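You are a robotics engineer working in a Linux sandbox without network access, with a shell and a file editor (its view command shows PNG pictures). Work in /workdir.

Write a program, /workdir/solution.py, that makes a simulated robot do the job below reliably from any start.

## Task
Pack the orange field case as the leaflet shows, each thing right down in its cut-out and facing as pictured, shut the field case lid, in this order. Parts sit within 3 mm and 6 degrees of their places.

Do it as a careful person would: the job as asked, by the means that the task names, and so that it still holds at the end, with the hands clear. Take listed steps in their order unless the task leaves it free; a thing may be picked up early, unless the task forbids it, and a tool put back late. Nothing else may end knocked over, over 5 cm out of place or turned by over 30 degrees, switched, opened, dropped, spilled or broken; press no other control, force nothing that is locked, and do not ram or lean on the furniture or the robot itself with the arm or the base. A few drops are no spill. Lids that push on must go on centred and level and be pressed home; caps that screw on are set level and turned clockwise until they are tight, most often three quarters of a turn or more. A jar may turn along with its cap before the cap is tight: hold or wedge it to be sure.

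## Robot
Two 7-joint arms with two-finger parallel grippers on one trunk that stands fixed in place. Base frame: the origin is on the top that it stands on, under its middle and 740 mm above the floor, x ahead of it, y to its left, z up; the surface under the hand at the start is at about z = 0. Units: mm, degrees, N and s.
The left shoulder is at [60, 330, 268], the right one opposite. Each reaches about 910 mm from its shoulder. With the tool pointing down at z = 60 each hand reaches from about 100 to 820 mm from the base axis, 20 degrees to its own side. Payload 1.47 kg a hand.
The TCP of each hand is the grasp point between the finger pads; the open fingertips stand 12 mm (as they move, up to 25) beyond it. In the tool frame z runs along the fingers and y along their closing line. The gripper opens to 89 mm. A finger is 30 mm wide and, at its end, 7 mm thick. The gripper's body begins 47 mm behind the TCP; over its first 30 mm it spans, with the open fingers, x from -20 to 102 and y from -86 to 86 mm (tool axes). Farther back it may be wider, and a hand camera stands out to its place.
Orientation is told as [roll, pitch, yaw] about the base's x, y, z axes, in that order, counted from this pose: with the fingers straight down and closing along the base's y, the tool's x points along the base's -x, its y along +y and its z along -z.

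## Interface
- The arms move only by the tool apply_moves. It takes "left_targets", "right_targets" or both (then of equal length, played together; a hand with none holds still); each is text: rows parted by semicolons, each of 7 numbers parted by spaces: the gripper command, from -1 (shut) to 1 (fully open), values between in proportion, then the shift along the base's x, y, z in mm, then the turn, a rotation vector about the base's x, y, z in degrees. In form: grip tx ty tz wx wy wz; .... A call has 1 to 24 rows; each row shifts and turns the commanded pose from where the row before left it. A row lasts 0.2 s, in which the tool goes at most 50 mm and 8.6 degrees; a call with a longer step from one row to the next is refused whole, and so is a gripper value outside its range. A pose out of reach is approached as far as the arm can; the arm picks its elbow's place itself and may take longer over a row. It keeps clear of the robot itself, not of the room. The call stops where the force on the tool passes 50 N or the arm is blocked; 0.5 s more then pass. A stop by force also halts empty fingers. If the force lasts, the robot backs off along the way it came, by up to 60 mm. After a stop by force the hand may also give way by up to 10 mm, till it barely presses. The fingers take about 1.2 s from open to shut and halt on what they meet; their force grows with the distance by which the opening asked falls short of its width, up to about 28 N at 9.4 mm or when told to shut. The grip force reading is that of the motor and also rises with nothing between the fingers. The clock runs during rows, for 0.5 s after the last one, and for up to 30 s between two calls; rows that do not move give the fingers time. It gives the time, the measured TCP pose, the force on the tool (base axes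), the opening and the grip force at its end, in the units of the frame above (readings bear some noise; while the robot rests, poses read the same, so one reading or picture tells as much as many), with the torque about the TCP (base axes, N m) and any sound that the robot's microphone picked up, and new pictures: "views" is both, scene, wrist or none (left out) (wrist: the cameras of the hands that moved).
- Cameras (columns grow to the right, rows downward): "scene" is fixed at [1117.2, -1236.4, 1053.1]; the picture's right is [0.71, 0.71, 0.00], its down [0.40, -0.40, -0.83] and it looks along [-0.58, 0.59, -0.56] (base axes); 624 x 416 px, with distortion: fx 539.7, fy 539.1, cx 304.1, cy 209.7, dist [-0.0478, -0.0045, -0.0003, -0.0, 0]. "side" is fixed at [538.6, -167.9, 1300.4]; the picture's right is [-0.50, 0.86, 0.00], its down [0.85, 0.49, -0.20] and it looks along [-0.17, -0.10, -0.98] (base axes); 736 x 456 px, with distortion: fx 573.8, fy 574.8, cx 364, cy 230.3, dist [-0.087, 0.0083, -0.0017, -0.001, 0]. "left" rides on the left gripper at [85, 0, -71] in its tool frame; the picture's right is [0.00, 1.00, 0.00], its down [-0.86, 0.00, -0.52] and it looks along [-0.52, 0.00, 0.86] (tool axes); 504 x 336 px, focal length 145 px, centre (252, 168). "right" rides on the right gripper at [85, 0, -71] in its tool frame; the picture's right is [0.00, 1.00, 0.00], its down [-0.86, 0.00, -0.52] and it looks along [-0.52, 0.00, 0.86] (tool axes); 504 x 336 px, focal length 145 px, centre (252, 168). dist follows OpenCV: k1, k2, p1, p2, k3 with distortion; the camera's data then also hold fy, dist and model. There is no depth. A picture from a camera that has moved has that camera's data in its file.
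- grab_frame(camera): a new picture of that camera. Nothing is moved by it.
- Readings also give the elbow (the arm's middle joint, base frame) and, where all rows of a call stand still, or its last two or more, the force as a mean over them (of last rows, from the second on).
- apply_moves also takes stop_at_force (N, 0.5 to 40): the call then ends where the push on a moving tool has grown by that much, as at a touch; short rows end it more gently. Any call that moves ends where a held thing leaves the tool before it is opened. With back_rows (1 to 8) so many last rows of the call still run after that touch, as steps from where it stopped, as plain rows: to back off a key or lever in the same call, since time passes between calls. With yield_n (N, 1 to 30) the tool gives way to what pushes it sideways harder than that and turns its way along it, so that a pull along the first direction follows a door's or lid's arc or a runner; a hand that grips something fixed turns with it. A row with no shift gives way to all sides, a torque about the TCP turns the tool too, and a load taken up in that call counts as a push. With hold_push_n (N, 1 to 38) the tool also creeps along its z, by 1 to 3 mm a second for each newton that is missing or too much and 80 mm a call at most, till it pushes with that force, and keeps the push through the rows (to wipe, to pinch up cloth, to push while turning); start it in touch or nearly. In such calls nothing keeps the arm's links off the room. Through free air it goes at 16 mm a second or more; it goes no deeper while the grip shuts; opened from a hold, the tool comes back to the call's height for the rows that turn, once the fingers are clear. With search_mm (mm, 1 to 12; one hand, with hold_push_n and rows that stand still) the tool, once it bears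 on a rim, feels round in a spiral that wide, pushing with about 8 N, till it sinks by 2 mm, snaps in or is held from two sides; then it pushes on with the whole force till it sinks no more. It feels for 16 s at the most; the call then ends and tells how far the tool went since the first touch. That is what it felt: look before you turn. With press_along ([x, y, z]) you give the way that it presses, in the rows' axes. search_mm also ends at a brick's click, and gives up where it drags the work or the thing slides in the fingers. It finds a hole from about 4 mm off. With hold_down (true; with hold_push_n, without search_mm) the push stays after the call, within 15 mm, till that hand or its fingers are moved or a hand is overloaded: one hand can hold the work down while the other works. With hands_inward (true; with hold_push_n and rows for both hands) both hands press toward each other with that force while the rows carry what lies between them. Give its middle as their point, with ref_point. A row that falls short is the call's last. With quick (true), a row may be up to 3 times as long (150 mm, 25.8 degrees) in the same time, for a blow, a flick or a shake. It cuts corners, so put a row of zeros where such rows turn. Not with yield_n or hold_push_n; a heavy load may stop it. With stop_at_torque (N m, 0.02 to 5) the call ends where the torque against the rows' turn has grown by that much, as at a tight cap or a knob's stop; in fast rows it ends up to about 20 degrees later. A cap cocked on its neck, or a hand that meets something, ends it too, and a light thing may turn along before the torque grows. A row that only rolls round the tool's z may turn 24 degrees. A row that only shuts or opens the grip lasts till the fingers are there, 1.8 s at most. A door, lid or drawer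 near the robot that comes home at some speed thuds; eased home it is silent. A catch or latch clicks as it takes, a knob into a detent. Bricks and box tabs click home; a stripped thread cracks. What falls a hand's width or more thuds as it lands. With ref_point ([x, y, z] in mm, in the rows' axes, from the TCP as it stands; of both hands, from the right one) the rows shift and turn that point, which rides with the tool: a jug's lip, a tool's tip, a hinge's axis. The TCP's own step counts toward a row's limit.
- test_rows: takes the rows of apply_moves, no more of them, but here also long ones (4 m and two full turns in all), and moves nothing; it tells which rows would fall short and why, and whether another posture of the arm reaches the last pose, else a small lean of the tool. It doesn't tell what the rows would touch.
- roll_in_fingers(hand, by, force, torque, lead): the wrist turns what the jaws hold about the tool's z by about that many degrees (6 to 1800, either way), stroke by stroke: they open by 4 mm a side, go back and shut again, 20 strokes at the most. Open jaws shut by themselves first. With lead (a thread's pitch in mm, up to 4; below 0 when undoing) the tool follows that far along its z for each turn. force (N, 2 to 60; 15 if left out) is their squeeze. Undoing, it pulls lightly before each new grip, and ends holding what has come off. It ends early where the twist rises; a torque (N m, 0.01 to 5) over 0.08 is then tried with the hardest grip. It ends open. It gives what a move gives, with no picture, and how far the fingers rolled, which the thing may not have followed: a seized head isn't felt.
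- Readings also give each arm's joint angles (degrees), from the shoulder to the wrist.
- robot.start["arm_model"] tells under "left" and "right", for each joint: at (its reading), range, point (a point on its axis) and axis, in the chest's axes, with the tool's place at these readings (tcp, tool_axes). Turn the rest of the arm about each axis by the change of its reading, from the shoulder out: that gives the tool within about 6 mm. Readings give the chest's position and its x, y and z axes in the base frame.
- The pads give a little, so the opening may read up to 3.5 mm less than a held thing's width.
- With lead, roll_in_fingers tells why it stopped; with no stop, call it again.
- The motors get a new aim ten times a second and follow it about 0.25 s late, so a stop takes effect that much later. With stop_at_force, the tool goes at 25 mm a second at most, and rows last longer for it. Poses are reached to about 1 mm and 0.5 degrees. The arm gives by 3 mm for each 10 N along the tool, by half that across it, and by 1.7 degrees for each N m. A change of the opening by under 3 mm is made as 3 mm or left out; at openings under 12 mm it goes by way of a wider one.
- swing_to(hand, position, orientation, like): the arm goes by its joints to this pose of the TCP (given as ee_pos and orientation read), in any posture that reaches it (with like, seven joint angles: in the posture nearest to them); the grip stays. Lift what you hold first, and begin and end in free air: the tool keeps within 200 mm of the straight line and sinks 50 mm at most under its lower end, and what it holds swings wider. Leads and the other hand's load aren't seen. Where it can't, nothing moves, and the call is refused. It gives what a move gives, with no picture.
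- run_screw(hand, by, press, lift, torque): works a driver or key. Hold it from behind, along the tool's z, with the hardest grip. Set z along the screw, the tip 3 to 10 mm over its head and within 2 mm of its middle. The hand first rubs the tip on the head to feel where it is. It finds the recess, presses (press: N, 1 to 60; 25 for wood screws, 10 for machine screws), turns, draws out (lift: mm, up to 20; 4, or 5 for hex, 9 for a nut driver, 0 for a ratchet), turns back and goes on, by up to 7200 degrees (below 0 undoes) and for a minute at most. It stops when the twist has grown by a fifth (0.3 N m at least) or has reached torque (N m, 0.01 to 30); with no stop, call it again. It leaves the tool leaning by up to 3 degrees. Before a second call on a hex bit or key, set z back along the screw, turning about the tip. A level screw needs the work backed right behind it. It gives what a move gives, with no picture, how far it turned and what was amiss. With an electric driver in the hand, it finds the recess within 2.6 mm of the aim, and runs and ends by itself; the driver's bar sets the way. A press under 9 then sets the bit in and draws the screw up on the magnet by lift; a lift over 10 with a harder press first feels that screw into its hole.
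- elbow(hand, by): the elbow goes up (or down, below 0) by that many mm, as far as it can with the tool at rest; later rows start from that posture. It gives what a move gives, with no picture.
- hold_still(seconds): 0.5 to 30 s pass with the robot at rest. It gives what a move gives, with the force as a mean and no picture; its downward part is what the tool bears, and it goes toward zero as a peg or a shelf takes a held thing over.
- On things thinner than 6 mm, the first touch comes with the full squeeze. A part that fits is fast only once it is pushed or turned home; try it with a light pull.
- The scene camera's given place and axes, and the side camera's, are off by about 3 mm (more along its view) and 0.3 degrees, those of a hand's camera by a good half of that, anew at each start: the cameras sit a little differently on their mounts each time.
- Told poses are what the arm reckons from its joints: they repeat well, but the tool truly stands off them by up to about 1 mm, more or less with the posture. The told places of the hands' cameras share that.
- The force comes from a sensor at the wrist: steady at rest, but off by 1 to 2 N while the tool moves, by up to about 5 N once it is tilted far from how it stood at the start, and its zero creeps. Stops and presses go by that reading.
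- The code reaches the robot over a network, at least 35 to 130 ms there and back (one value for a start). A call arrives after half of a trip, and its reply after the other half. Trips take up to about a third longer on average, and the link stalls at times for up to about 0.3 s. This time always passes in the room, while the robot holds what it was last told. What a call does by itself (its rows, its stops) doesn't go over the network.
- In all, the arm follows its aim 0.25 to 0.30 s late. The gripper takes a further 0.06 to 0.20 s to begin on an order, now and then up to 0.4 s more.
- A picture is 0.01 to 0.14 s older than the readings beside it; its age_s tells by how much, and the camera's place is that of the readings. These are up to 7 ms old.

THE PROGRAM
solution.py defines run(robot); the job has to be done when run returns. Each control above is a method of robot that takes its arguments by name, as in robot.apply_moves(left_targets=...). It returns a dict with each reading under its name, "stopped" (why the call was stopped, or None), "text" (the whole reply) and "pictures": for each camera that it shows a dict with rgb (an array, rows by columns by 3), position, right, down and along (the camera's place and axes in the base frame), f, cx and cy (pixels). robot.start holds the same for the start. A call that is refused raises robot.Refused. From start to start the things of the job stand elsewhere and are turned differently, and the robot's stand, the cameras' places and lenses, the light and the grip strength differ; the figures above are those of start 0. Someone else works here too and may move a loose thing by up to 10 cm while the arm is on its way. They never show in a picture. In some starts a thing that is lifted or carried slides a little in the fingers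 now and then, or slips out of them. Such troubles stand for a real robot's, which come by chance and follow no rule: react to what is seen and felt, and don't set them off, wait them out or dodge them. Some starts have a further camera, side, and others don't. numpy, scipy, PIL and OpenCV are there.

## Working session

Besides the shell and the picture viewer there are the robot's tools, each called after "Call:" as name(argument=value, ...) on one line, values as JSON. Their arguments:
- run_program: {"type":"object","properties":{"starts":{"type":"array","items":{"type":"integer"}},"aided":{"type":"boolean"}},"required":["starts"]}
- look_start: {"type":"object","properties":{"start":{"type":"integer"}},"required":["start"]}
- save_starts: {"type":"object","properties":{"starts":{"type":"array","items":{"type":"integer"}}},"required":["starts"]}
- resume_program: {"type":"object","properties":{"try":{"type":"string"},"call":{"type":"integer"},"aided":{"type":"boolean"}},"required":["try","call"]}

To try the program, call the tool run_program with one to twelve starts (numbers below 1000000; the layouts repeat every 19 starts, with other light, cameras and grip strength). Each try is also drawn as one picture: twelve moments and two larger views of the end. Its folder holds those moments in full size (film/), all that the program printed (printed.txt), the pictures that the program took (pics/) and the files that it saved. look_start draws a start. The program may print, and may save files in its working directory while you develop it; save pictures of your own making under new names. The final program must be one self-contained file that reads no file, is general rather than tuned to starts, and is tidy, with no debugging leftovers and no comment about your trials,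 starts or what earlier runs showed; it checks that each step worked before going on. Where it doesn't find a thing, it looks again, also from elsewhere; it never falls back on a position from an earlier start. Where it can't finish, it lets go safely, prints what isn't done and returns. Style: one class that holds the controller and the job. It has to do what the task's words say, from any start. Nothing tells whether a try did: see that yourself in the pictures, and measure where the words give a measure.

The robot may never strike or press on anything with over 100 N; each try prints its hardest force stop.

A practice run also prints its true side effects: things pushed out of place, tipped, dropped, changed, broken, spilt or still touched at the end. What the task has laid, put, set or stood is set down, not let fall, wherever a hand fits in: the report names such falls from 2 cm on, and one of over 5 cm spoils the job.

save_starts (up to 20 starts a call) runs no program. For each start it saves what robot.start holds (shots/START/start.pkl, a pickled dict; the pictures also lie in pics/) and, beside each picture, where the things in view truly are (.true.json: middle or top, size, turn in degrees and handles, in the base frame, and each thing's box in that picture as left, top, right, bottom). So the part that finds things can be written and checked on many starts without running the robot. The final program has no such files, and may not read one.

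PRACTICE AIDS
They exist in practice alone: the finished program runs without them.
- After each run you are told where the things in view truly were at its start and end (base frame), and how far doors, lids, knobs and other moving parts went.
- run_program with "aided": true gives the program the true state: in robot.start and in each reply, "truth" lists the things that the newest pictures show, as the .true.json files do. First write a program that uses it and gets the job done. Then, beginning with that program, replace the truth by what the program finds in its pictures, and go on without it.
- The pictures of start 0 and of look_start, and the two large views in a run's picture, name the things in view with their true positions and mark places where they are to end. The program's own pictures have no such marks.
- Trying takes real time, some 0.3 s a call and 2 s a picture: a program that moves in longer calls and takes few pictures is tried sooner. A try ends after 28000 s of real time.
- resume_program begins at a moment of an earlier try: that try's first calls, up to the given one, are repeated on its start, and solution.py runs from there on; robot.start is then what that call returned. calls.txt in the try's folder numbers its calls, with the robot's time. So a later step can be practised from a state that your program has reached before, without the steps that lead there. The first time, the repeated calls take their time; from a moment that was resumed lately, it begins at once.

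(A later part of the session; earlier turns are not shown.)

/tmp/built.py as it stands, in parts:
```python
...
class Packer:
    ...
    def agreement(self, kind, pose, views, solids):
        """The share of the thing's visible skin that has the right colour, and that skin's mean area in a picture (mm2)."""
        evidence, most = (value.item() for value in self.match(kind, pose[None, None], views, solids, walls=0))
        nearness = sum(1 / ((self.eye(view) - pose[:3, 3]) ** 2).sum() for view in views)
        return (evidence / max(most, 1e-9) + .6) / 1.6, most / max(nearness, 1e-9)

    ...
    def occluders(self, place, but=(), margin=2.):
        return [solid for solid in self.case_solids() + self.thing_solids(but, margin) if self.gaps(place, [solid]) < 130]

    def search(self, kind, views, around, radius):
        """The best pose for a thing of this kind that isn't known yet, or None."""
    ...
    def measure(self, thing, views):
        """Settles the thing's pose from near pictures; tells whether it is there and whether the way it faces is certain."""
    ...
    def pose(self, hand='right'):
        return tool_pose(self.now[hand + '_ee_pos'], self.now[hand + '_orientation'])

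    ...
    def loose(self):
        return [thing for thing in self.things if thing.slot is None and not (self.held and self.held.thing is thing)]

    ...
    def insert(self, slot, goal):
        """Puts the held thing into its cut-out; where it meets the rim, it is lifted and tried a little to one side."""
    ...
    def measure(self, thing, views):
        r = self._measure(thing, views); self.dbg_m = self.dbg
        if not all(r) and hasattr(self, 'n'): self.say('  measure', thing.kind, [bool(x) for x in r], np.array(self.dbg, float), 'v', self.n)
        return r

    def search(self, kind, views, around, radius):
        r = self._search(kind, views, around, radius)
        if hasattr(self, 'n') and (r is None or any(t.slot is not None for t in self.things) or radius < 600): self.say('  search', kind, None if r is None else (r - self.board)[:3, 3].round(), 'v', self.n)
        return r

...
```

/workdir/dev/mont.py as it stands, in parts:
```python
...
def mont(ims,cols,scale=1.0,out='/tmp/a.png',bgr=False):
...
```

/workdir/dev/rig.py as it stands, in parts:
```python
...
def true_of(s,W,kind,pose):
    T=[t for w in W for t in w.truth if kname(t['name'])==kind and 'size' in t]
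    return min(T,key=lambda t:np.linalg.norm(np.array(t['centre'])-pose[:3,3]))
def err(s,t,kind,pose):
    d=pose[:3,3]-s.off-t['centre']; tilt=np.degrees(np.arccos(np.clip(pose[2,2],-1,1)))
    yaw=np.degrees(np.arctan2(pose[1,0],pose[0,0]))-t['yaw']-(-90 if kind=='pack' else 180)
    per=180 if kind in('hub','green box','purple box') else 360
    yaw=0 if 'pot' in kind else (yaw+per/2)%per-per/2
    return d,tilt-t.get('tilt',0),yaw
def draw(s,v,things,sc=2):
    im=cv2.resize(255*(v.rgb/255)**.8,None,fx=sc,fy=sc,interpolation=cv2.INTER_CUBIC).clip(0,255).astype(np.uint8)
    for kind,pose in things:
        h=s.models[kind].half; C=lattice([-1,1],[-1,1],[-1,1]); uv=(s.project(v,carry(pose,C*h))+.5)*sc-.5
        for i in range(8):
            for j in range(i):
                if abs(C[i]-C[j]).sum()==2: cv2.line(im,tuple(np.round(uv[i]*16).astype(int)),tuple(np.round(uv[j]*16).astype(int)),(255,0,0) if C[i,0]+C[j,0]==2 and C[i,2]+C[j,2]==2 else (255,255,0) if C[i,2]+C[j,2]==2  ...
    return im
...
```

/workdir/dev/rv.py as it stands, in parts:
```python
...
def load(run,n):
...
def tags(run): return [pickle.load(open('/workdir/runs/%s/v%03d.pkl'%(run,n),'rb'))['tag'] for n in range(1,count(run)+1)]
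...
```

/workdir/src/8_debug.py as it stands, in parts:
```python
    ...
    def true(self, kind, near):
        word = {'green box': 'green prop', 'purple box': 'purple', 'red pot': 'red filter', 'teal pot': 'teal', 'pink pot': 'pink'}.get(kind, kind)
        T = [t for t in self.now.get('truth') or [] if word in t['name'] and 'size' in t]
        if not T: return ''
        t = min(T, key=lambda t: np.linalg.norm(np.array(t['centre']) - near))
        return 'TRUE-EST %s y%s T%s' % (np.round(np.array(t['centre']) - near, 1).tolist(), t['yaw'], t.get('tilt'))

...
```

```bash
cd /workdir/runs; grep -v -E '^ *[0-9]+ +(aim|case|lid)' 017_start19/log.txt | cut -c1-175 | sed -e 's/ J \[.*//' -e 's/TRUE-EST/T/' -e 's/, /,/g' | sed -n 1,175p
```

```text
   4   swing  [-25.0,-38.0,-29.0,18.0,-16.0,17.0,128.0] [67.0,20.0,28.0]
  92 STEP drone right w 55.0 12 from [-94.0,-274.0,28.0] [-0.0,0.0,1.0] [-0.0,-0.0,90.0] to 0 [0.0,0.0,90.0] [0.67,4597.15,0.29,1.0,0.71] v 16
  96   there [-0.31,-0.86,0.0] 0.69 4168 T [0.1,-1.2,-0.0] y90.0 T0 v 17
 108   grip [0.97,-0.0,-0.0] at [0.9,26.1,0.3] 0.6 w 54.9 T [-0.8,-1.3,-0.0] y90.0 T0 v 18
 113 SETBACK the fingers lost their hold v 18 [29.4,-265.63,169.1] 16.4 [-0.1,-0.3,0.1]
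 129   measure drone [True,False] [0.56,4485.52,0.13,0.0,0.5] v 21
 134 STEP drone right w 55.0 12 from [21.0,-275.0,62.0] [-0.01,0.0,1.0] [-0.0,-0.0,92.0] to 0 [0.0,0.0,90.0] [0.65,4080.67,0.46,0.0,0.65] v 22
 141   there [-0.27,0.61,-0.0] 0.7 4146 T [-0.3,-1.1,0.6] y92.0 T0 v 23
 155   grip [-0.18,0.0,0.0] at [-0.35,25.83,0.24] 0.66 w 54.9 T [-0.1,-1.2,0.6] y92.0 T0 v 24
 169   low [0.58,0.01,-0.53,0.14,0.1,-0.08]
 172   seat drone [-0.32,-0.29,0.24] 0.64 0.26 0.67 v 26
 176   swing  [-18.0,6.0,21.0,1.0,20.0,-6.0,-15.0] [0.0,0.0,3.0]
 191 STEP pack right w 19.0 12 from [6.0,-198.0,27.0] [0.0,-0.0,1.0] [0.0,0.0,-180.0] to 1 [0.0,0.0,180.0] [0.95,1469.35,0.78,1.0,0.78] v 28
 195   there [-0.37,-0.58,0.0] 0.71 1427 T [-0.0,-1.1,0.5] y90.0 T0 v 29
 209   grip [-1.01,-0.0,0.0] at [-0.81,29.7,-0.0] 0.58 w 19.2 T [1.0,-0.6,0.5] y90.0 T1 v 30
 222   low [0.74,-0.14,0.2,-0.0,-0.0,-0.14]
 225   seat pack [0.89,-0.55,0.23] 0.99 0.34 0.73 v 32
 234   search hub [-128.0,-204.0,57.0] v 34
 234 STEP pack right w 19.0 12 from [6.0,-251.0,27.0] [-0.0,-0.0,1.0] [0.0,-0.0,-180.0] to 2 [0.0,0.0,-180.0] [0.92,1463.07,0.77,1.0,0.77] v 34
 242   there [-0.68,-0.24,0.0] 0.7 1425 T [-0.2,-0.8,0.5] y90.0 T0 v 35
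 256   grip [-0.31,0.0,-0.0] at [-0.54,31.2,0.4] 0.66 w 19.2 T [0.1,-0.7,0.5] y91.0 T0 v 36
 272   low [0.53,-0.37,-0.1,0.0,-0.2,0.12]
 274   seat pack [0.31,-0.29,0.75] 1.0 0.32 0.74 v 38
 284 STEP pack right w 19.0 12 from [6.0,-303.0,27.0] [-0.0,-0.0,1.0] [0.0,-0.0,-180.0] to 3 [0.0,0.0,-180.0] [0.92,1459.05,0.72,1.0,0.72] v 40
 293   there [-0.44,0.11,-0.0] 0.69 1426 T [-0.5,-1.3,0.5] y90.0 T0 v 41
 306   grip [-0.59,-0.0,0.0] at [-1.2,31.0,0.5] 0.66 w 18.9 T [0.1,0.2,0.5] y91.0 T0 v 42
 311 SETBACK the fingers lost their hold v 42 [11.5,-167.73,169.3] 0.0 [0.1,0.2,0.2]
 320   measure pack [False,False] [0.45,863.8,0.1,0.0,0.0] v 45
 320   search pack [7.0,-240.0,28.0] v 45
 328 STEP pack right w 19.0 12 from [7.0,-238.0,27.0] [-0.0,0.0,1.0] [-0.0,-0.0,-179.0] to 3 [0.0,0.0,-180.0] [0.92,1461.47,0.75,1.0,0.75] v 47
 336   there [-0.23,-0.26,0.0] 0.69 1431 T [0.2,-1.5,0.5] y91.0 T0 v 48
 350   grip [-0.38,-0.0,0.0] at [-1.2,30.5,0.1] 0.66 w 18.9 T [0.5,-0.8,0.5] y92.0 T1 v 49
 366   low [0.39,-0.03,0.3,0.3,-0.2,0.05]
 368   seat pack [0.27,0.3,0.71] 1.0 0.31 0.72 v 51
 379 STEP pack right w 19.0 12 from [-15.0,-355.0,27.0] [0.0,0.0,1.0] [-0.0,0.0,13.0] to 4 [0.0,0.0,-180.0] [0.91,1467.28,0.75,1.0,0.75] v 53
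 388   there [-0.21,-0.74,0.0] 0.72 1431 T [0.1,-1.0,0.5] y-77.0 T0 v 54
 402   grip [0.26,0.0,-0.0] at [-0.46,30.8,0.1] 0.52 w 18.9 T [0.3,-0.6,0.5] y-76.0 T0 v 55
 404 SETBACK the fingers lost their hold v 55 [-15.2,-355.93,93.5] 0.0 [0.3,-0.2,0.4]
 427 STEP pack right w 74.0 12 from [-21.0,-329.0,18.0] [0.0,-0.0,-1.0] [-0.0,-38.0,101.0] to ([75.0,-330.0,19.0],[0.0,1.0,0.0]) [0.0,52.0,45.0] [0.89,1483.32,0
 436   there [1.65,2.79,0.0] 0.0 328 T [-0.8,-0.5,1.5] y-102.0 T90 v 59
 436 SETBACK the pack is no longer where it was v 59 [-14.1,-370.23,66.7] 86.1 [0.0,1.5,0.8]
 464   measure pack [True,False] [0.95,2480.56,0.19,1.0,0.16] v 62
 469   measure pack [True,False] [0.95,2376.96,0.06,1.0,0.06] v 63
 476   swing  [17.0,-8.0,-21.0,-2.0,-19.0,8.0,14.0] [0.0,0.0,3.0]
 476   measure pack [True,False] [0.96,2320.56,0.19,1.0,0.16] v 64
 476 STEP pack right w 35.0 12 from [-22.0,-329.0,19.0] [-0.0,1.0,0.0] [0.0,38.0,14.0] to ([-25.0,-330.0,46.0],[-1.0,0.0,0.0]) [0.0,-52.0,180.0] [0.96,2320.56,0
 488   there [-0.33,0.22,0.0] 0.98 2799 T [-0.2,-0.3,0.5] y-115.0 T90 v 65
 510   swing held [-15.0,1.0,15.0,0.0,2.0,0.0,-2.0] [0.0,0.0,1.0]
 534 STEP pack right w 19.0 12 from [-23.0,-328.0,46.0] [-1.0,0.0,0.0] [-0.0,-52.0,87.0] to ([75.0,-330.0,26.0],[0.0,0.0,1.0]) [-0.0,38.0,45.0] [0.63,602.09,0.4
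 552   there [2.15,6.78,0.0] 0.37 0 T [-0.3,-2.1,0.0] y1.0 T90 v 68
 572   swing held [-22.0,1.0,22.0,-0.0,3.0,0.0,-2.0] [0.0,0.0,1.0]
 598 STEP pack right w 19.0 12 from [77.0,-329.0,26.0] [0.0,-0.0,1.0] [0.0,0.0,46.0] to 4 [0.0,0.0,-180.0] [0.92,1483.58,0.8,1.0,0.8] v 70
 605   there [0.07,-0.15,-0.0] 0.74 1431 T [0.2,-0.4,0.5] y-44.0 T0 v 71
 618   grip [0.56,-0.0,0.0] at [0.51,30.4,0.5] 0.75 w 18.9 T [0.5,0.1,0.5] y-44.0 T0 v 72
 630   swing held [-19.0,2.0,19.0,0.0,13.0,-2.0,-11.0] [0.0,0.0,2.0]
 640   low [0.64,0.27,0.2,-0.0,0.1,-0.07]
 642   seat pack [-0.0,0.89,0.67] 0.96 0.27 0.69 v 74
 664 STEP hub right w 22.0 12 from [-144.0,-192.0,72.0] [-0.91,-0.38,-0.16] [-25.0,-26.0,97.0] to ([-25.0,-330.0,57.0],[-1.0,0.0,0.0]) [-0.0,-38.0,45.0] [0.68,41
 669 SETBACK there is no clear way v 76 [-96.7,-236.53,136.8] 34.5 [0.7,0.3,0.5]
 702   measure hub [True,False] [0.6,388.62,0.11,0.0,0.0] v 79
 705   measure hub [False,False] [0.42,98.87,0.0,0.0,0.0] v 80
 705   search hub [125.0,-212.0,26.0] v 80
 711   swing  [-21.0,5.0,22.0,1.0,15.0,-4.0,-12.0] [0.0,0.0,3.0]
 718 STEP hub right w 22.0 12 from [123.0,-212.0,27.0] [0.0,-0.0,1.0] [-0.0,-0.0,149.0] to 5 [0.0,0.0,-90.0] [0.85,1994.43,0.84,1.0,0.84] v 82
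 724   there [-0.6,0.17,-0.0] 0.81 1981 T [0.6,-0.1,-0.0] y149.0 T0 v 83
 739   grip [-0.54,0.0,0.0] at [-0.83,29.8,0.1] 0.82 w 22.0 T [1.0,-0.5,0.0] y150.0 T0 v 84
 747   swing held [-8.0,1.0,8.0,0.0,3.0,-0.0,-2.0] [0.0,0.0,0.0]
 756   low [-0.48,-0.39,19.1,0.1,0.3,-0.09]
 762   low [0.15,0.34,19.7,0.2,0.2,-0.04]
 768   low [-0.25,0.42,19.8,0.3,0.2,0.39]
 774   low [0.69,0.23,19.5,0.3,-0.2,-0.08]
 783   low [-0.57,-0.04,-0.1,-0.1,-0.0,-0.23]
 786   seat hub [-0.16,0.35,0.43] 1.0 0.55 0.95 v 90
 792   swing  [22.0,1.0,-22.0,-0.0,-5.0,0.0,4.0] [0.0,0.0,1.0]
 802 STEP green box right w 22.0 12 from [-105.0,264.0,28.0] [-0.0,-0.0,1.0] [-0.0,0.0,-90.0] to 6 [0.0,0.0,-90.0] [0.85,2437.4,0.95,1.0,0.95] v 92
 812   there [-0.15,-0.05,0.0] 0.83 2367 T [0.5,0.4,0.5] y90.0 T0 v 93
 824   grip [-0.61,-0.0,-0.0] at [0.35,29.2,-0.1] 0.48 w 22.0 T [-0.6,1.0,0.5] y91.0 T0 v 94
 840   low [0.08,-0.21,2.6,0.1,-0.2,0.03]
 841   low [-0.22,-0.11,-0.4,0.1,-0.2,-0.17]
 844   seat green box [-0.64,0.59,0.41] 0.97 0.46 0.76 v 96
 860 STEP purple box right w 22.0 12 from [-50.0,264.0,28.0] [-0.0,-0.0,1.0] [-0.0,0.0,-90.0] to 7 [0.0,0.0,-90.0] [0.98,2455.02,0.97,1.0,0.97] v 98
 873   there [-0.01,-0.41,0.0] 0.99 2372 T [0.4,0.3,0.5] y90.0 T0 v 99
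 888   grip [-1.16,0.0,0.0] at [-0.95,29.2,-0.0] 0.54 w 22.0 T [-0.0,1.5,0.5] y91.0 T0 v 100
 902   low [0.56,-0.5,-0.3,0.0,0.3,-0.16]
 905   seat purple box [-0.1,0.5,0.45] 0.99 0.5 0.99 v 102
 917 STEP camera right w 28.0 12 from [168.0,323.0,30.0] [0.0,0.0,1.0] [0.0,-0.0,-177.0] to 8 [0.0,0.0,-90.0] [0.57,1291.46,1.11,1.0,1.11] v 104
 922   there [1.54,1.61,-0.0] 0.5 1238 T [-4.3,1.1,-4.5] y9.0 T14 v 105
 936   grip [0.2,0.0,-0.0] at [0.16,27.7,0.1] 0.4 w 27.9 T [-4.4,0.1,-4.5] y4.0 T13 v 106
 951   low [0.43,0.36,20.0,-0.1,0.0,-0.19]
 957   low [0.2,1.06,19.6,-0.1,-0.1,-0.2]
 964   low [0.45,-0.29,20.4,0.2,0.0,-0.01]
 967   low [-0.22,0.46,27.8,0.2,-0.2,-0.09]
 973   low [-0.62,0.03,20.3,-0.2,0.3,-0.12]
 979   low [0.0,0.73,19.39,0.2,0.0,0.39]
 985   low [-0.19,0.22,20.5,-0.1,0.1,-0.25]
 989   low [-0.27,0.14,27.8,0.4,-0.2,0.38]
 993   low [0.25,0.06,28.2,0.2,0.2,-0.09]
 993 SETBACK the camera does not go into its cut-out v 115 [6.9,45.87,107.4] 27.9 [0.5,0.4,1.3]
1027 STEP camera right w 44.0 12 from [169.0,321.0,30.0] [0.0,0.0,1.0] [0.0,0.0,88.0] to 8 [0.0,0.0,-180.0] [0.57,1299.43,1.13,1.0,1.13] v 118
1036   there [-1.8,-1.07,-0.0] 0.52 1223 T [-3.7,1.6,-4.5] y4.0 T13 v 119
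1050   grip [1.28,0.0,0.0] at [1.29,25.5,0.3] 0.16 w 44.9 T [-1.2,2.9,-6.5] y-1.0 T8 v 120
1064   low [0.72,-0.48,23.1,-0.1,-0.3,-0.09]
1070   low [0.43,-0.11,22.91,-0.2,-0.2,0.09]
1074   low [1.28,0.83,27.9,-0.0,0.4,-0.03]
1080   low [0.68,-0.07,23.0,-0.1,-0.4,0.09]
1084   low [-0.38,0.19,28.6,0.0,-0.4,0.1]
1089   low [0.11,0.57,22.9,0.0,-0.4,-0.01]
1094   low [-0.22,0.32,28.4,0.3,-0.1,0.11]
1099   low [0.84,0.16,23.4,0.0,-0.2,-0.1]
1103   low [-0.05,0.11,28.4,-0.0,0.1,-0.21]
1103 SETBACK the camera does not go into its cut-out v 129 [7.7,47.97,105.4] 44.9 [1.1,0.7,0.2]
1135 STEP camera right w 28.0 12 from [168.0,321.0,21.0] [0.0,-0.0,1.0] [-0.0,-0.0,179.0] to 8 [0.0,0.0,-90.0] [0.72,1308.02,1.09,1.0,1.09] v 132
1140   there [0.2,0.03,-0.0] 0.38 1229 T [0.1,-0.4,0.5] y-1.0 T0 v 133
1140 SETBACK the camera is no longer where it was v 133 [167.6,322.07,93.3] 40.0 [0.6,0.8,0.7]
1161 STEP camera right w 44.0 12 from [168.0,321.0,21.0] [0.0,0.0,1.0] [0.0,0.0,89.0] to 8 [0.0,0.0,-180.0] [0.74,1303.14,1.09,1.0,1.09] v 136
1170   there [0.2,0.16,0.0] 0.56 1211 T [0.1,-0.1,0.5] y-1.0 T0 v 137
1180   grip [0.08,-0.0,-0.0] at [0.34,25.9,-0.2] 0.83 w 43.9 T [-0.2,-0.1,0.5] y-1.0 T0 v 138
1197   low [0.37,0.07,-0.4,0.0,0.1,-0.3]
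1199   seat camera [-0.63,0.59,0.4] 0.96 0.55 0.59 v 140
1210 STEP checker right w 26.0 12 from [24.0,319.0,27.0] [0.0,0.0,1.0] [0.0,-0.0,-151.0] to 9 [0.0,0.0,-90.0] [0.8,1443.1,0.8,1.0,0.8] v 142
1215   there [-0.03,0.14,-0.0] 0.82 1368 T [0.5,0.4,-0.0] y29.0 T0 v 143
1228   grip [-0.08,-0.0,-0.0] at [-0.23,30.0,-0.1] 0.58 w 26.0 T [0.5,0.5,0.0] y30.0 T0 v 144
1242   low [-0.3,0.34,18.6,0.2,0.3,0.18]
1251   low [0.03,-1.03,-0.4,0.2,-0.3,0.17]
1254   seat checker [0.07,0.87,0.64] 1.0 0.41 0.74 v 147
1263 STEP red pot right w 28.0 12 from [7.0,204.0,28.0] [-0.0,-0.0,1.0] [0.0,-0.0,-115.0] to 10 [0.0,0.0,-180.0] [0.91,647.16,0.88,1.0,0.88] v 149
1270   there [0.17,-0.67,-0.0] 0.42 604 T [0.9,-0.0,-0.0] y5.0 T0 v 150
1270 SETBACK the red pot is no longer where it was v 150 [7.2,203.27,101.6] 40.0 [0.4,0.6,0.8]
1287 STEP red pot right w 28.0 12 from [7.0,204.0,28.0] [-0.0,0.0,1.0] [-0.0,-0.0,-100.0] to 10 [0.0,0.0,-180.0] [0.91,649.36,0.87,1.0,0.87] v 153
1295   there [-0.19,-0.78,-0.0] 0.51 604 T [0.7,0.0,-0.0] y5.0 T0 v 154
1309   grip [-1.48,0.0,0.0] at [-1.03,29.0,-0.2] 0.93 w 27.9 T [0.3,1.4,-0.0] y5.0 T0 v 155
1317   swing held [-19.0,0.0,20.0,-0.0,5.0,-0.0,-4.0] [0.0,0.0,1.0]
1327   low [0.08,0.78,0.0,-0.0,0.1,0.23]
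1330   seat red pot [0.29,1.06,0.24] 0.89 0.38 0.8 v 157
1343 STEP teal pot right w 28.0 12 from [-54.0,385.0,31.0] [-0.16,-0.08,0.98] [5.0,-9.0,-123.0] to 11 [0.0,0.0,-90.0] [0.94,637.6,0.97,0.0,0.97] v 159
1349   there [-0.61,-0.78,0.31] 0.73 599 T [0.2,3.6,-2.5] y138.0 T0 v 160
1363   grip [-1.91,-0.0,0.0] at [-2.34,28.97,-0.12] 0.25 w 28.3 T [1.8,4.8,-2.8] y138.0 T0 v 161
1371   swing held [-16.0,1.0,16.0,0.0,5.0,-0.0,-4.0] [0.0,0.0,1.0]
1377   low [0.12,-0.07,21.43,0.02,0.0,0.32]
1383   low [-0.47,-0.41,21.53,0.02,0.0,0.32]
1389   low [0.88,-0.69,20.62,0.02,0.1,-0.07]
1395   low [0.28,0.14,21.43,0.02,-0.0,-0.37]
1401   low [0.14,-0.49,21.33,0.02,-0.0,-0.29]
1407   low [0.08,0.09,22.03,0.22,0.2,-0.08]
1413   low [0.44,-0.4,20.52,0.22,0.2,-0.09]
1419   low [0.73,0.01,21.83,-0.18,-0.1,-0.07]
1425   low [0.63,-0.02,21.53,0.02,-0.0,-0.18]
1425 SETBACK the teal pot does not go into its cut-out v 170 [65.0,77.37,100.5] 27.9 [0.8,0.7,1.4]
1429   swing held [14.0,-0.0,-14.0,0.0,2.0,-0.0,-1.0] [0.0,0.0,0.0]
1457 STEP teal pot right w 28.0 12 from [-52.0,387.0,28.0] [-0.0,-0.0,1.0] [0.0,-0.0,-94.0] to 11 [0.0,0.0,-90.0] [0.97,648.25,0.9,1.0,0.9] v 173
1465   there [-0.46,-0.82,-0.0] 0.88 604 T [0.2,0.6,-0.0] y137.0 T0 v 174
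1476   grip [-1.17,-0.0,0.0] at [-1.02,28.9,0.1] 0.47 w 27.9 T [-0.2,1.8,0.0] y137.0 T0 v 175
1484   swing held [-15.0,0.0,15.0,-0.0,4.0,-0.0,-3.0] [0.0,0.0,1.0]
1493   low [0.18,0.0,-0.0,0.1,0.0,0.04]
1496   seat teal pot [-0.54,0.43,0.04] 0.96 0.45 0.92 v 177
1504 STEP pink pot right w 28.0 12 from [160.0,159.0,19.0] [0.0,-0.0,1.0] [0.0,0.0,-176.0] to 12 [0.0,0.0,-90.0] [1.0,645.88,0.68,1.0,0.68] v 179
1509   there [-0.16,-0.26,0.0] 0.99 602 T [0.9,0.4,-0.0] y75.0 T0 v 180
1523   grip [-0.83,0.0,-0.0] at [-0.19,28.89,-0.4] 0.88 w 27.9 T [1.8,0.7,-0.0] y75.0 T0 v 181
1538   low [0.42,-0.68,19.01,0.3,-0.2,-0.04]
1544   low [0.73,0.56,20.11,0.1,0.1,-0.17]
1551   low [0.11,-0.08,18.8,-0.4,-0.2,-0.15]
1557   low [0.97,0.45,20.01,-0.0,0.1,0.37]
1563   low [0.34,0.25,19.4,-0.1,-0.5,-0.03]
1570   low [0.68,0.77,19.82,0.3,-0.2,-0.05]
1578   low [0.21,-0.13,-0.21,0.1,0.0,0.06]
1581   seat pink pot [-0.38,-0.22,0.02] 1.0 0.39 0.99 v 189
1603   seat drone [0.08,0.19,0.39] 0.71 0.7 0.7 v 193
1603   seat pack [0.15,-0.44,0.89] 0.96 1.37 0.86 v 193
1603   seat pack [0.09,-0.34,0.44] 0.99 1.42 0.86 v 193
1603   seat pack [-0.26,0.02,0.25] 0.98 1.2 0.91 v 193
1603   seat pack [0.56,-0.54,0.48] 0.89 1.39 0.91 v 193
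1603   seat hub [-0.17,0.27,0.45] 0.89 1.53 0.89 v 193
1603   seat green box [-0.26,0.74,0.51] 0.93 1.46 0.8 v 193
1603   seat purple box [0.38,0.0,0.3] 0.92 1.35 0.98 v 193
1603   seat camera [-0.77,0.39,0.19] 0.99 2.01 0.77 v 193
```

```bash
cd /workdir/runs; for k in 26 27 30; do echo == $k; grep -v -E '^ *[0-9]+ +(aim|case|lid|swing)' 017_start$k/log.txt | sed -e 's/ J \[.*//' -e 's/TRUE-EST/T/' -e 's/, /,/g' | awk '/STEP/{buf=""} {buf=buf "\n" $0} /SETBACK/{print buf; buf=""; after=1; next} after&&/STEP/{print "   next:" $0; after=0}' | grep -v '^$' | cut -c1-190; done; grep -h -E 'STOP|HEARD' 017*/log.txt | cut -c1-150 | sed 's/^ *[0-9]* *//' | sort | uniq -c; cat > /workdir/dev/st.py <<'E'
import sys,glob,re,numpy as np,collections
pk=collections.defaultdict(list); sw=[]; th=[]
for f in sorted(glob.glob('/workdir/runs/%s_*/log.txt'%sys.argv[1])):
    n=0;kind=None;row=[]
    for l in open(f):
        if 'STEP' in l: kind=re.search('STEP (.*?) (right|left)',l)[1]; n=0; ins=True
        elif ' low ' in l: n+= eval(l[l.index('['):l.index(']')+1])[2]>17
        elif ('seat' in l or 'does not go' in l) and ins: pk[kind].append(n); row.append(n); ins=False
        elif 'swing' in l and int(l.split()[0])>20: sw.append(max(eval(l[l.rindex('['):])))
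        elif 'there' in l and 'TRUE' in l: th.append(float(l[l.index(']')+1:].split()[0]))
    print(f.split('/')[-2],row)
print({k:round(np.mean(v),1) for k,v in pk.items()}); print('swing dev',np.percentile(sw,[50,90,100]),len(sw)); print('there',np.percentile(th,[0,1,3,10,50]))
E
python /workdir/dev/st.py 017
```

```text
== 26
 360 STEP green box right w 22.0 8 from [-55.0,176.0,28.0] [0.0,0.0,1.0] [12.0,-0.0,180.0] to ([26.0,-280.0,28.0],[0.0,0.0,1.0]) [6.0,0.0,180.0] [0.77,2341.22,0.93,1.0,0.93] v 52
 370   there [-0.13,0.33,-0.0] 0.8 2284 T [0.2,0.4,0.5] y180.0 T0 v 53
 375 SETBACK the fingers met something on their way to the green box v 53 [-55.57,182.0,63.5] 29.6 [0.4,-0.3,0.6]
   next: 395 STEP green box right w 22.0 8 from [-55.0,176.0,28.0] [0.0,0.0,1.0] [12.0,-20.0,-180.0] to ([26.0,-280.0,28.0],[0.0,0.0,1.0]) [6.0,-20.0,180.0] [0.78,2334.04,0.97,1.0,0.97] v 56
 641 STEP red pot right w 28.0 12 from [69.0,268.0,28.0] [-0.0,0.0,1.0] [-0.0,-0.0,-139.0] to 10 [0.0,0.0,-180.0] [0.85,645.9,0.84,1.0,0.84] v 83
 647   there [0.07,-0.53,0.0] 0.43 601 T [0.4,-0.1,-0.0] y-79.0 T0 v 84
 647 SETBACK the red pot is no longer where it was v 84 [68.83,267.2,101.3] 40.0 [0.9,-0.6,0.7]
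   next: 663 STEP red pot right w 28.0 12 from [69.0,268.0,28.0] [-0.0,-0.0,1.0] [0.0,-0.0,-160.0] to 10 [0.0,0.0,-180.0] [0.81,644.26,0.7,1.0,0.7] v 87
== 27
 721 STEP teal pot right w 28.0 12 from [12.0,423.0,14.0] [-0.02,0.07,1.0] [-4.0,-1.0,-90.0] to 11 [0.0,0.0,-90.0] [0.89,491.94,0.37,0.0,0.37] v 88
 731   there [1.63,-0.48,-0.05] 0.88 599 T [0.4,1.9,0.3] y4.0 T90 v 89
 746   grip [1.22,-0.0,0.0] at [1.39,30.1,0.24] 0.33 w 24.0 T [-0.5,0.6,0.3] y0.0 T90 v 90
 760   low [0.27,-0.1,15.1,-0.14,-0.1,0.03]
 762   low [0.22,-0.0,15.0,-0.14,-0.0,0.03]
 769   low [-0.07,-0.31,15.19,-0.14,-0.1,0.13]
 770   low [0.03,-0.21,15.19,-0.14,-0.1,0.13]
 778   low [0.61,0.63,15.0,-0.04,-0.1,0.09]
 779   low [0.71,0.63,15.0,-0.04,-0.1,-0.01]
 787   low [0.28,0.14,15.29,0.16,0.3,-0.09]
 788   low [0.38,0.24,15.29,0.16,0.3,-0.09]
 796   low [0.42,-0.38,15.1,0.16,0.3,-0.06]
 797   low [0.62,-0.28,15.1,0.16,0.3,-0.06]
 805   low [0.31,1.04,14.78,0.26,0.3,0.03]
 806   low [-0.09,1.04,14.78,0.26,0.3,0.03]
 814   low [0.62,0.36,15.21,0.56,0.0,-0.01]
 816   low [0.62,0.36,15.21,0.56,0.0,-0.01]
 823   low [-0.19,-0.18,15.2,-0.04,0.1,0.47]
 824   low [-0.09,-0.18,15.2,-0.04,0.1,0.37]
 832   low [0.72,-0.14,15.5,0.06,0.1,-0.19]
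 834   low [0.82,-0.04,15.4,0.06,0.1,-0.19]
 834 SETBACK the teal pot does not go into its cut-out v 99 [64.83,76.43,95.5] 23.5 [-0.1,-0.2,0.9]
   next: 866 STEP teal pot right w 28.0 12 from [13.0,423.0,14.0] [-1.0,-0.0,-0.0] [0.0,-20.0,-90.0] to ([-76.0,280.0,23.0],[-1.0,0.0,0.0]) [0.0,-20.0,-135.0] [0.96,935.37,0.25,1.0,0.16] v 1
== 30
 577 STEP red pot right w 28.0 12 from [-63.0,371.0,28.0] [0.0,0.0,1.0] [-0.0,0.0,-126.0] to 10 [0.0,0.0,180.0] [0.93,644.75,0.81,1.0,0.81] v 76
 586   there [0.03,-0.04,0.0] 0.86 602 T [0.2,1.1,-0.0] y89.0 T0 v 77
 597   grip [0.77,0.0,0.0] at [0.58,29.0,-0.0] 0.87 w 28.0 T [-0.2,0.4,-0.0] y89.0 T0 v 78
 602 SETBACK the fingers lost their hold v 78 [46.14,220.49,130.1] 0.0 [-0.5,-0.2,0.1]
   next: 618 STEP red pot right w 28.0 12 from [43.0,224.0,28.0] [-0.0,0.0,1.0] [-0.0,-0.0,-145.0] to 10 [0.0,0.0,180.0] [0.93,640.71,0.87,1.0,0.87] v 81
 665 STEP teal pot right w 28.0 12 from [181.0,243.0,13.0] [-0.06,-0.07,1.0] [4.0,-3.0,-94.0] to 11 [0.0,0.0,-90.0] [0.91,496.65,0.28,0.0,0.28] v 87
 670   there [-2.41,8.42,-0.34] 0.94 624 T [1.4,0.6,0.7] y86.0 T90 v 88
 670 SETBACK the teal pot is no longer where it was v 88 [175.74,247.89,85.9] 39.6 [-0.3,0.0,0.1]
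   next: 693 STEP teal pot right w 28.0 12 from [182.0,244.0,14.0] [-1.0,-0.0,-0.0] [0.0,-0.0,174.0] to ([26.0,280.0,23.0],[-1.0,0.0,0.0]) [0.0,0.0,-90.0] [0.94,835.64,0.31,1.0,0.31] v 92
 827 STEP pink pot right w 28.0 12 from [162.0,301.0,19.0] [-0.0,-0.0,1.0] [0.0,-0.0,-176.0] to 12 [0.0,0.0,-90.0] [0.96,638.98,0.85,1.0,0.85] v 104
 832   there [1.69,-0.01,-0.0] 0.97 599 T [1.0,1.0,-0.0] y-63.0 T0 v 105
 848 SETBACK the fingers did not close on the pink pot as they should v 105 [161.44,300.49,47.4] 40.0 [-0.5,0.1,0.3]
   next: 875 STEP pink pot right w 28.0 12 from [167.0,235.0,19.0] [-0.0,0.0,1.0] [-0.0,-0.0,-177.0] to 12 [0.0,0.0,-90.0] [0.96,640.33,0.72,1.0,0.72] v 110
     12 HEARD click
017_start19 [0, 0, 0, 0, 0, 4, 0, 0, 9, 9, 0, 1, 0, 9, 0, 6]
017_start23 [0, 0, 0, 0, 0, 0, 0, 0, 0, 1, 0, 0, 0]
017_start25 [0, 0, 0, 0, 0, 0, 2, 0, 2, 0, 0, 0, 0]
017_start26 [0, 0, 0, 0, 0, 0, 0, 0, 0, 0, 0, 1, 0]
017_start27 [1, 0, 0, 4, 0, 0, 0, 0, 0, 1, 0, 0, 0, 0]
017_start28 [0, 0, 0, 0, 0, 0, 0, 0, 0, 0, 0, 0, 2]
017_start29 [0, 0, 0, 0, 0, 0, 2, 0, 0, 2, 0, 0, 0]
017_start30 [0, 0, 0, 0, 0, 0, 0, 0, 0, 0, 0, 0, 0]
017_start31 [3, 0, 0, 0, 0, 0, 0, 0, 0, 0, 0, 0, 0]
017_start33 [0, 2, 0, 0, 0, 0, 0, 0, 0, 0, 0, 0, 2]
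017_start34 [0, 0, 0, 0, 0, 0, 0, 0, 2, 0, 0, 0, 0]
017_start35 [0, 0, 0, 0, 0, 0, 0, 0, 0, 0, 0, 0, 0]
{'drone': np.float64(0.3), 'pack': np.float64(0.1), 'hub': np.float64(0.3), 'green box': np.float64(0.3), 'purple box': np.float64(0.0), 'camera': np.float64(1.6), 'checker': np.float64(0.4), 'red pot': np.float64(0.0), 'teal pot': np.float64(0.7), 'pink pot': np.float64(0.8)}
swing dev [0.5 3.  6. ] 74
there [0.     0.3794 0.5082 0.684  0.86  ]
```

```bash
cd /workdir/dev; export OMP_NUM_THREADS=1 OPENBLAS_NUM_THREADS=1; cat > m0.py <<'E'
from rv import *
import re,os
out=[]
for run in sorted(os.listdir('/workdir/runs')):
    if run[:3] not in sys.argv[1:]: continue
    T=tags(run)
    for l in open('/workdir/runs/%s/log.txt'%run):
        m=re.search(r'STEP (.*?) (right|left) .*from (\[.*?\]).* v (\d+)',l)
        if not m: continue
        n=int(m[4]); ns=[]
        while T[n-1]=='look_at' and len(ns)<4: ns.insert(0,n); n-=1
        if len(ns)>=2: out.append((run,ns,m[1],np.array(eval(m[3]))))
pickle.dump(out,open('/tmp/inst.pkl','wb')); print(len(out))
E
python m0.py 016 017
cat > m1.py <<'E'
from rv import *
from multiprocessing import Pool
cv2.setNumThreads(1)
I=pickle.load(open('/tmp/inst.pkl','rb'))
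def inst(i):
    run,ns,kind,at=I[i]
    s,v=load(run,ns[-1]); first=load(run,ns[0])[1]
    V=[load(run,n)[1] for n in ns]; s,_=load(run,ns[0])
    th=min((t for t in s.loose() if t.kind==kind and t.pose is not None),key=lambda t:np.linalg.norm((t.pose-s.board)[:3,3]-at))
    s.off=s.board[:3,3]-np.round(s.board[:3,3],-1); s.random=np.random.default_rng(i)
    return s,V,th,true_of(s,V,kind,th.pose)
def job(i):
    try: s,V,th,t=inst(i)
    except ValueError: return None
    t0=time.time()
    r=s.measure(th,V); d,dt,dy=err(s,t,th.kind,th.pose)
    return i,th.kind,t['tilt'],[bool(x) for x in r],d,dt,dy,s.dbg,getattr(s,'dbg2',()),(np.array(t['centre'])-s.board[:3,3]).round(),time.time()-t0
if __name__=='__main__':
    sel=eval(sys.argv[1]) if len(sys.argv)>1 else range(len(I))
    with Pool(2) as p: R=[r for r in p.imap(job,sel) if r]
    pickle.dump(R,open('/tmp/m1.pkl','wb'))
    f=lambda x:np.round(np.array(x,float),2).tolist()
    for i,kind,tilt,r,d,dt,dy,dbg,dbg2,at,_ in R:
        lean=4<tilt%90<86
        if lean or np.linalg.norm(d)>2.3 or abs(dt)>3 or (tilt<45 and abs(dy)>3) or not all(r) or len(sys.argv)>2:
            print(i,I[i][0][2:],kind,'T',tilt,f(at),''.join('ny'[x] for x in r),'err',np.round(d,1).tolist(),round(dt),round(dy) if tilt<45 else '',f(dbg),f(dbg2))
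    print(len(R),np.percentile([np.linalg.norm(r[4]) for r in R],[50,90,99]),np.mean([r[-1] for r in R]))
E
time python m1.py
```

```text
319
0 6_start1 drone T 7 [-103.0, -403.0, 27.0] yy err [-0.7, -0.1, -1.3] -1 0 [0.7, 4608.29, 0.33, 0.0, 0.75] []
26 6_start13 hub T 13 [154.0, -293.0, 24.0] yy err [-0.7, 1.4, 0.1] 3 0 [0.95, 2028.41, 1.05, 0.0, 1.05] []
42 6_start17 green box T 0 [-114.0, 283.0, 28.0] nn err [17.8, -66.5, -0.5] 0 0 [0.49, 1869.01, 1.51, 0.0, 0.0] []
59 6_start2 hub T 90 [25.0, -280.0, 57.0] yy err [-1.4, 2.4, -0.0] 0  [0.94, 719.33, 0.55, 1.0, 0.37] []
78 6_start3 camera T 14 [157.0, 288.0, 26.0] yy err [0.0, -0.2, 0.2] 1 0 [0.86, 1273.82, 1.1, 0.0, 1.1] []
109 6_start7 pack T 0 [5.0, -251.0, 27.0] nn err [20.4, 53.5, 0.9] 6 -37 [0.27, 714.48, 0.03, 0.0, 0.03] []
113 6_start7 hub T 10 [158.0, -234.0, 24.0] yy err [0.4, 0.4, -0.2] -2 0 [0.94, 2009.61, 1.0, 0.0, 1.0] []
124 7_start19 drone T 0 [21.0, -276.0, 63.0] nn err [9.4, 9.9, -34.7] 0 -2 [0.55, 4152.18, 0.31, 1.0, 0.31] []
128 7_start19 pack T 0 [17.0, -126.0, 49.0] yn err [6.3, -8.5, 2.8] 90 -137 [0.63, 753.61, 0.19, 0.0, 0.0] []
130 7_start19 pack T 90 [-22.0, -329.0, 19.0] yn err [1.7, 0.2, -0.5] 0  [0.91, 2521.48, 0.17, 1.0, 0.0] []
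131 7_start19 pack T 90 [-22.0, -329.0, 19.0] yn err [1.0, 0.0, -0.5] 0  [0.96, 2320.55, 0.02, 1.0, 0.02] []
134 7_start19 hub T 0 [124.0, -212.0, 27.0] yy err [-269.6, 14.2, 39.6] 106 -27 [0.76, 732.74, 0.38, 0.0, 0.0] []
135 7_start19 hub T 0 [124.0, -212.0, 27.0] yy err [-290.6, 4.3, 26.6] 112 77 [0.87, 452.01, 0.5, 0.0, 0.0] []
138 7_start19 camera T 14 [164.0, 324.0, 25.0] yy err [5.1, -1.4, 4.5] -14 -6 [0.57, 1291.46, 1.1, 1.0, 1.1] []
139 7_start19 camera T 13 [165.0, 323.0, 25.0] yy err [4.5, -1.9, 4.5] -13 -6 [0.57, 1299.43, 1.11, 1.0, 1.11] []
156 7_start23 camera T 19 [150.0, 231.0, 27.0] yy err [0.2, 0.1, 0.2] 0 -1 [0.84, 1244.9, 1.05, 0.0, 1.05] []
165 7_start25 pack T 0 [-61.0, -335.0, 27.0] nn err [67.1, -19.7, -1.7] 1 3 [0.41, 1409.94, 0.32, 1.0, 0.0] []
181 7_start26 hub T 10 [158.0, -233.0, 24.0] yy err [0.9, -0.1, -0.2] -2 1 [0.76, 2018.37, 0.86, 0.0, 0.86] []
186 7_start26 camera T 12 [161.0, 269.0, 25.0] yy err [-0.4, 0.2, 0.7] 2 1 [0.75, 1282.28, 1.1, 0.0, 1.1] []
197 7_start27 hub T 11 [156.0, -284.0, 24.0] yy err [-0.3, 1.0, -0.8] -1 0 [0.94, 2024.67, 1.03, 0.0, 1.03] []
204 7_start27 teal pot T 90 [12.0, 425.0, 14.0] yn err [0.7, -0.6, 0.0] 0  [0.97, 919.98, 0.2, 1.0, 0.2] []
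221 7_start28 teal pot T 90 [-28.0, 417.0, 14.0] yy err [-0.2, -1.5, 0.3] -80  [0.89, 493.0, 0.47, 0.0, 0.47] []
258 7_start30 pink pot T 0 [167.0, 236.0, 19.0] nn err [-4.0, 65.6, 0.0] 0 0 [0.0, 675.01, 0.72, 0.0, 0.0] []
295 7_start34 green box T 11 [69.0, 405.0, 25.0] yy err [0.8, -0.1, 0.2] -1 0 [0.78, 2361.15, 0.99, 0.0, 0.99] []
297 7_start34 camera T 14 [159.0, 206.0, 26.0] yy err [-0.4, 0.4, -0.6] 1 0 [0.82, 1273.14, 1.1, 0.0, 1.1] []
309 7_start35 hub T 11 [157.0, -329.0, 24.0] yy err [0.9, -0.5, -0.2] -1 0 [0.95, 2048.75, 1.0, 0.0, 1.0] []
319 [ 0.64  1.36 68.29] 0.7031160985414511
real	1m54.278s
user	3m42.745s
sys	0m3.108s
```

```bash
cd /workdir/dev; export OMP_NUM_THREADS=1 OPENBLAS_NUM_THREADS=1; cat > m2.py <<'E'
from m1 import *
ims=[]
V=[load('017_start19',n)[1] for n in (33,34)]; s,_=load('017_start19',33)
h=[t for t in s.things if t.kind=='hub'][0]; print(h.pose[:3,3]-s.board[:3,3], s.agreement('hub',h.pose,V,s.occluders(h.pose[:3,3],[h])))
ims+=[draw(s,v,[('hub',h.pose)],1.5) for v in V]
s,V,th,t=inst(134)
ims+=[draw(s,v,[('hub',th.pose)],1.5) for v in V[:2]]
mont(ims,2)
E
python m2.py
cat > m3.py <<'E'
from m1 import *
def job(i):
    try: s,V,th,t=inst(i)
    except ValueError: return []
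    o=[]
    for x in s.loose():
        if x.pose is None or x is th or np.linalg.norm((x.pose-th.pose)[:2,3])>140: continue
        try: tt=true_of(s,V,x.kind,x.pose)
        except ValueError: continue
        sh,ar=s.agreement(x.kind,x.pose,V,s.occluders(x.pose[:3,3],[x]))
        o.append((i,x.kind,round(sh,2),round(ar),round(np.linalg.norm(err(s,tt,x.kind,x.pose)[0]))))
    return o
if __name__=='__main__':
    with Pool(2) as p: R=sum(p.map(job,range(len(I))),[])
    print(len(R)); print([r for r in R if (r[2]<.58 or r[4]>8) and r[3]>150])
E
python m3.py | sed 's/np.float64//g'
```

```text
[ 123.78 -211.84   28.28] (0.3312891605868226, np.float64(319.41288094275444))
427
[(109, 'hub', 0.54, 160, 2), (124, 'pack', 0.24, 450, 2), (124, 'pack', 0.28, 501, 2), (126, 'hub', 0.33, 319, 2)]
```

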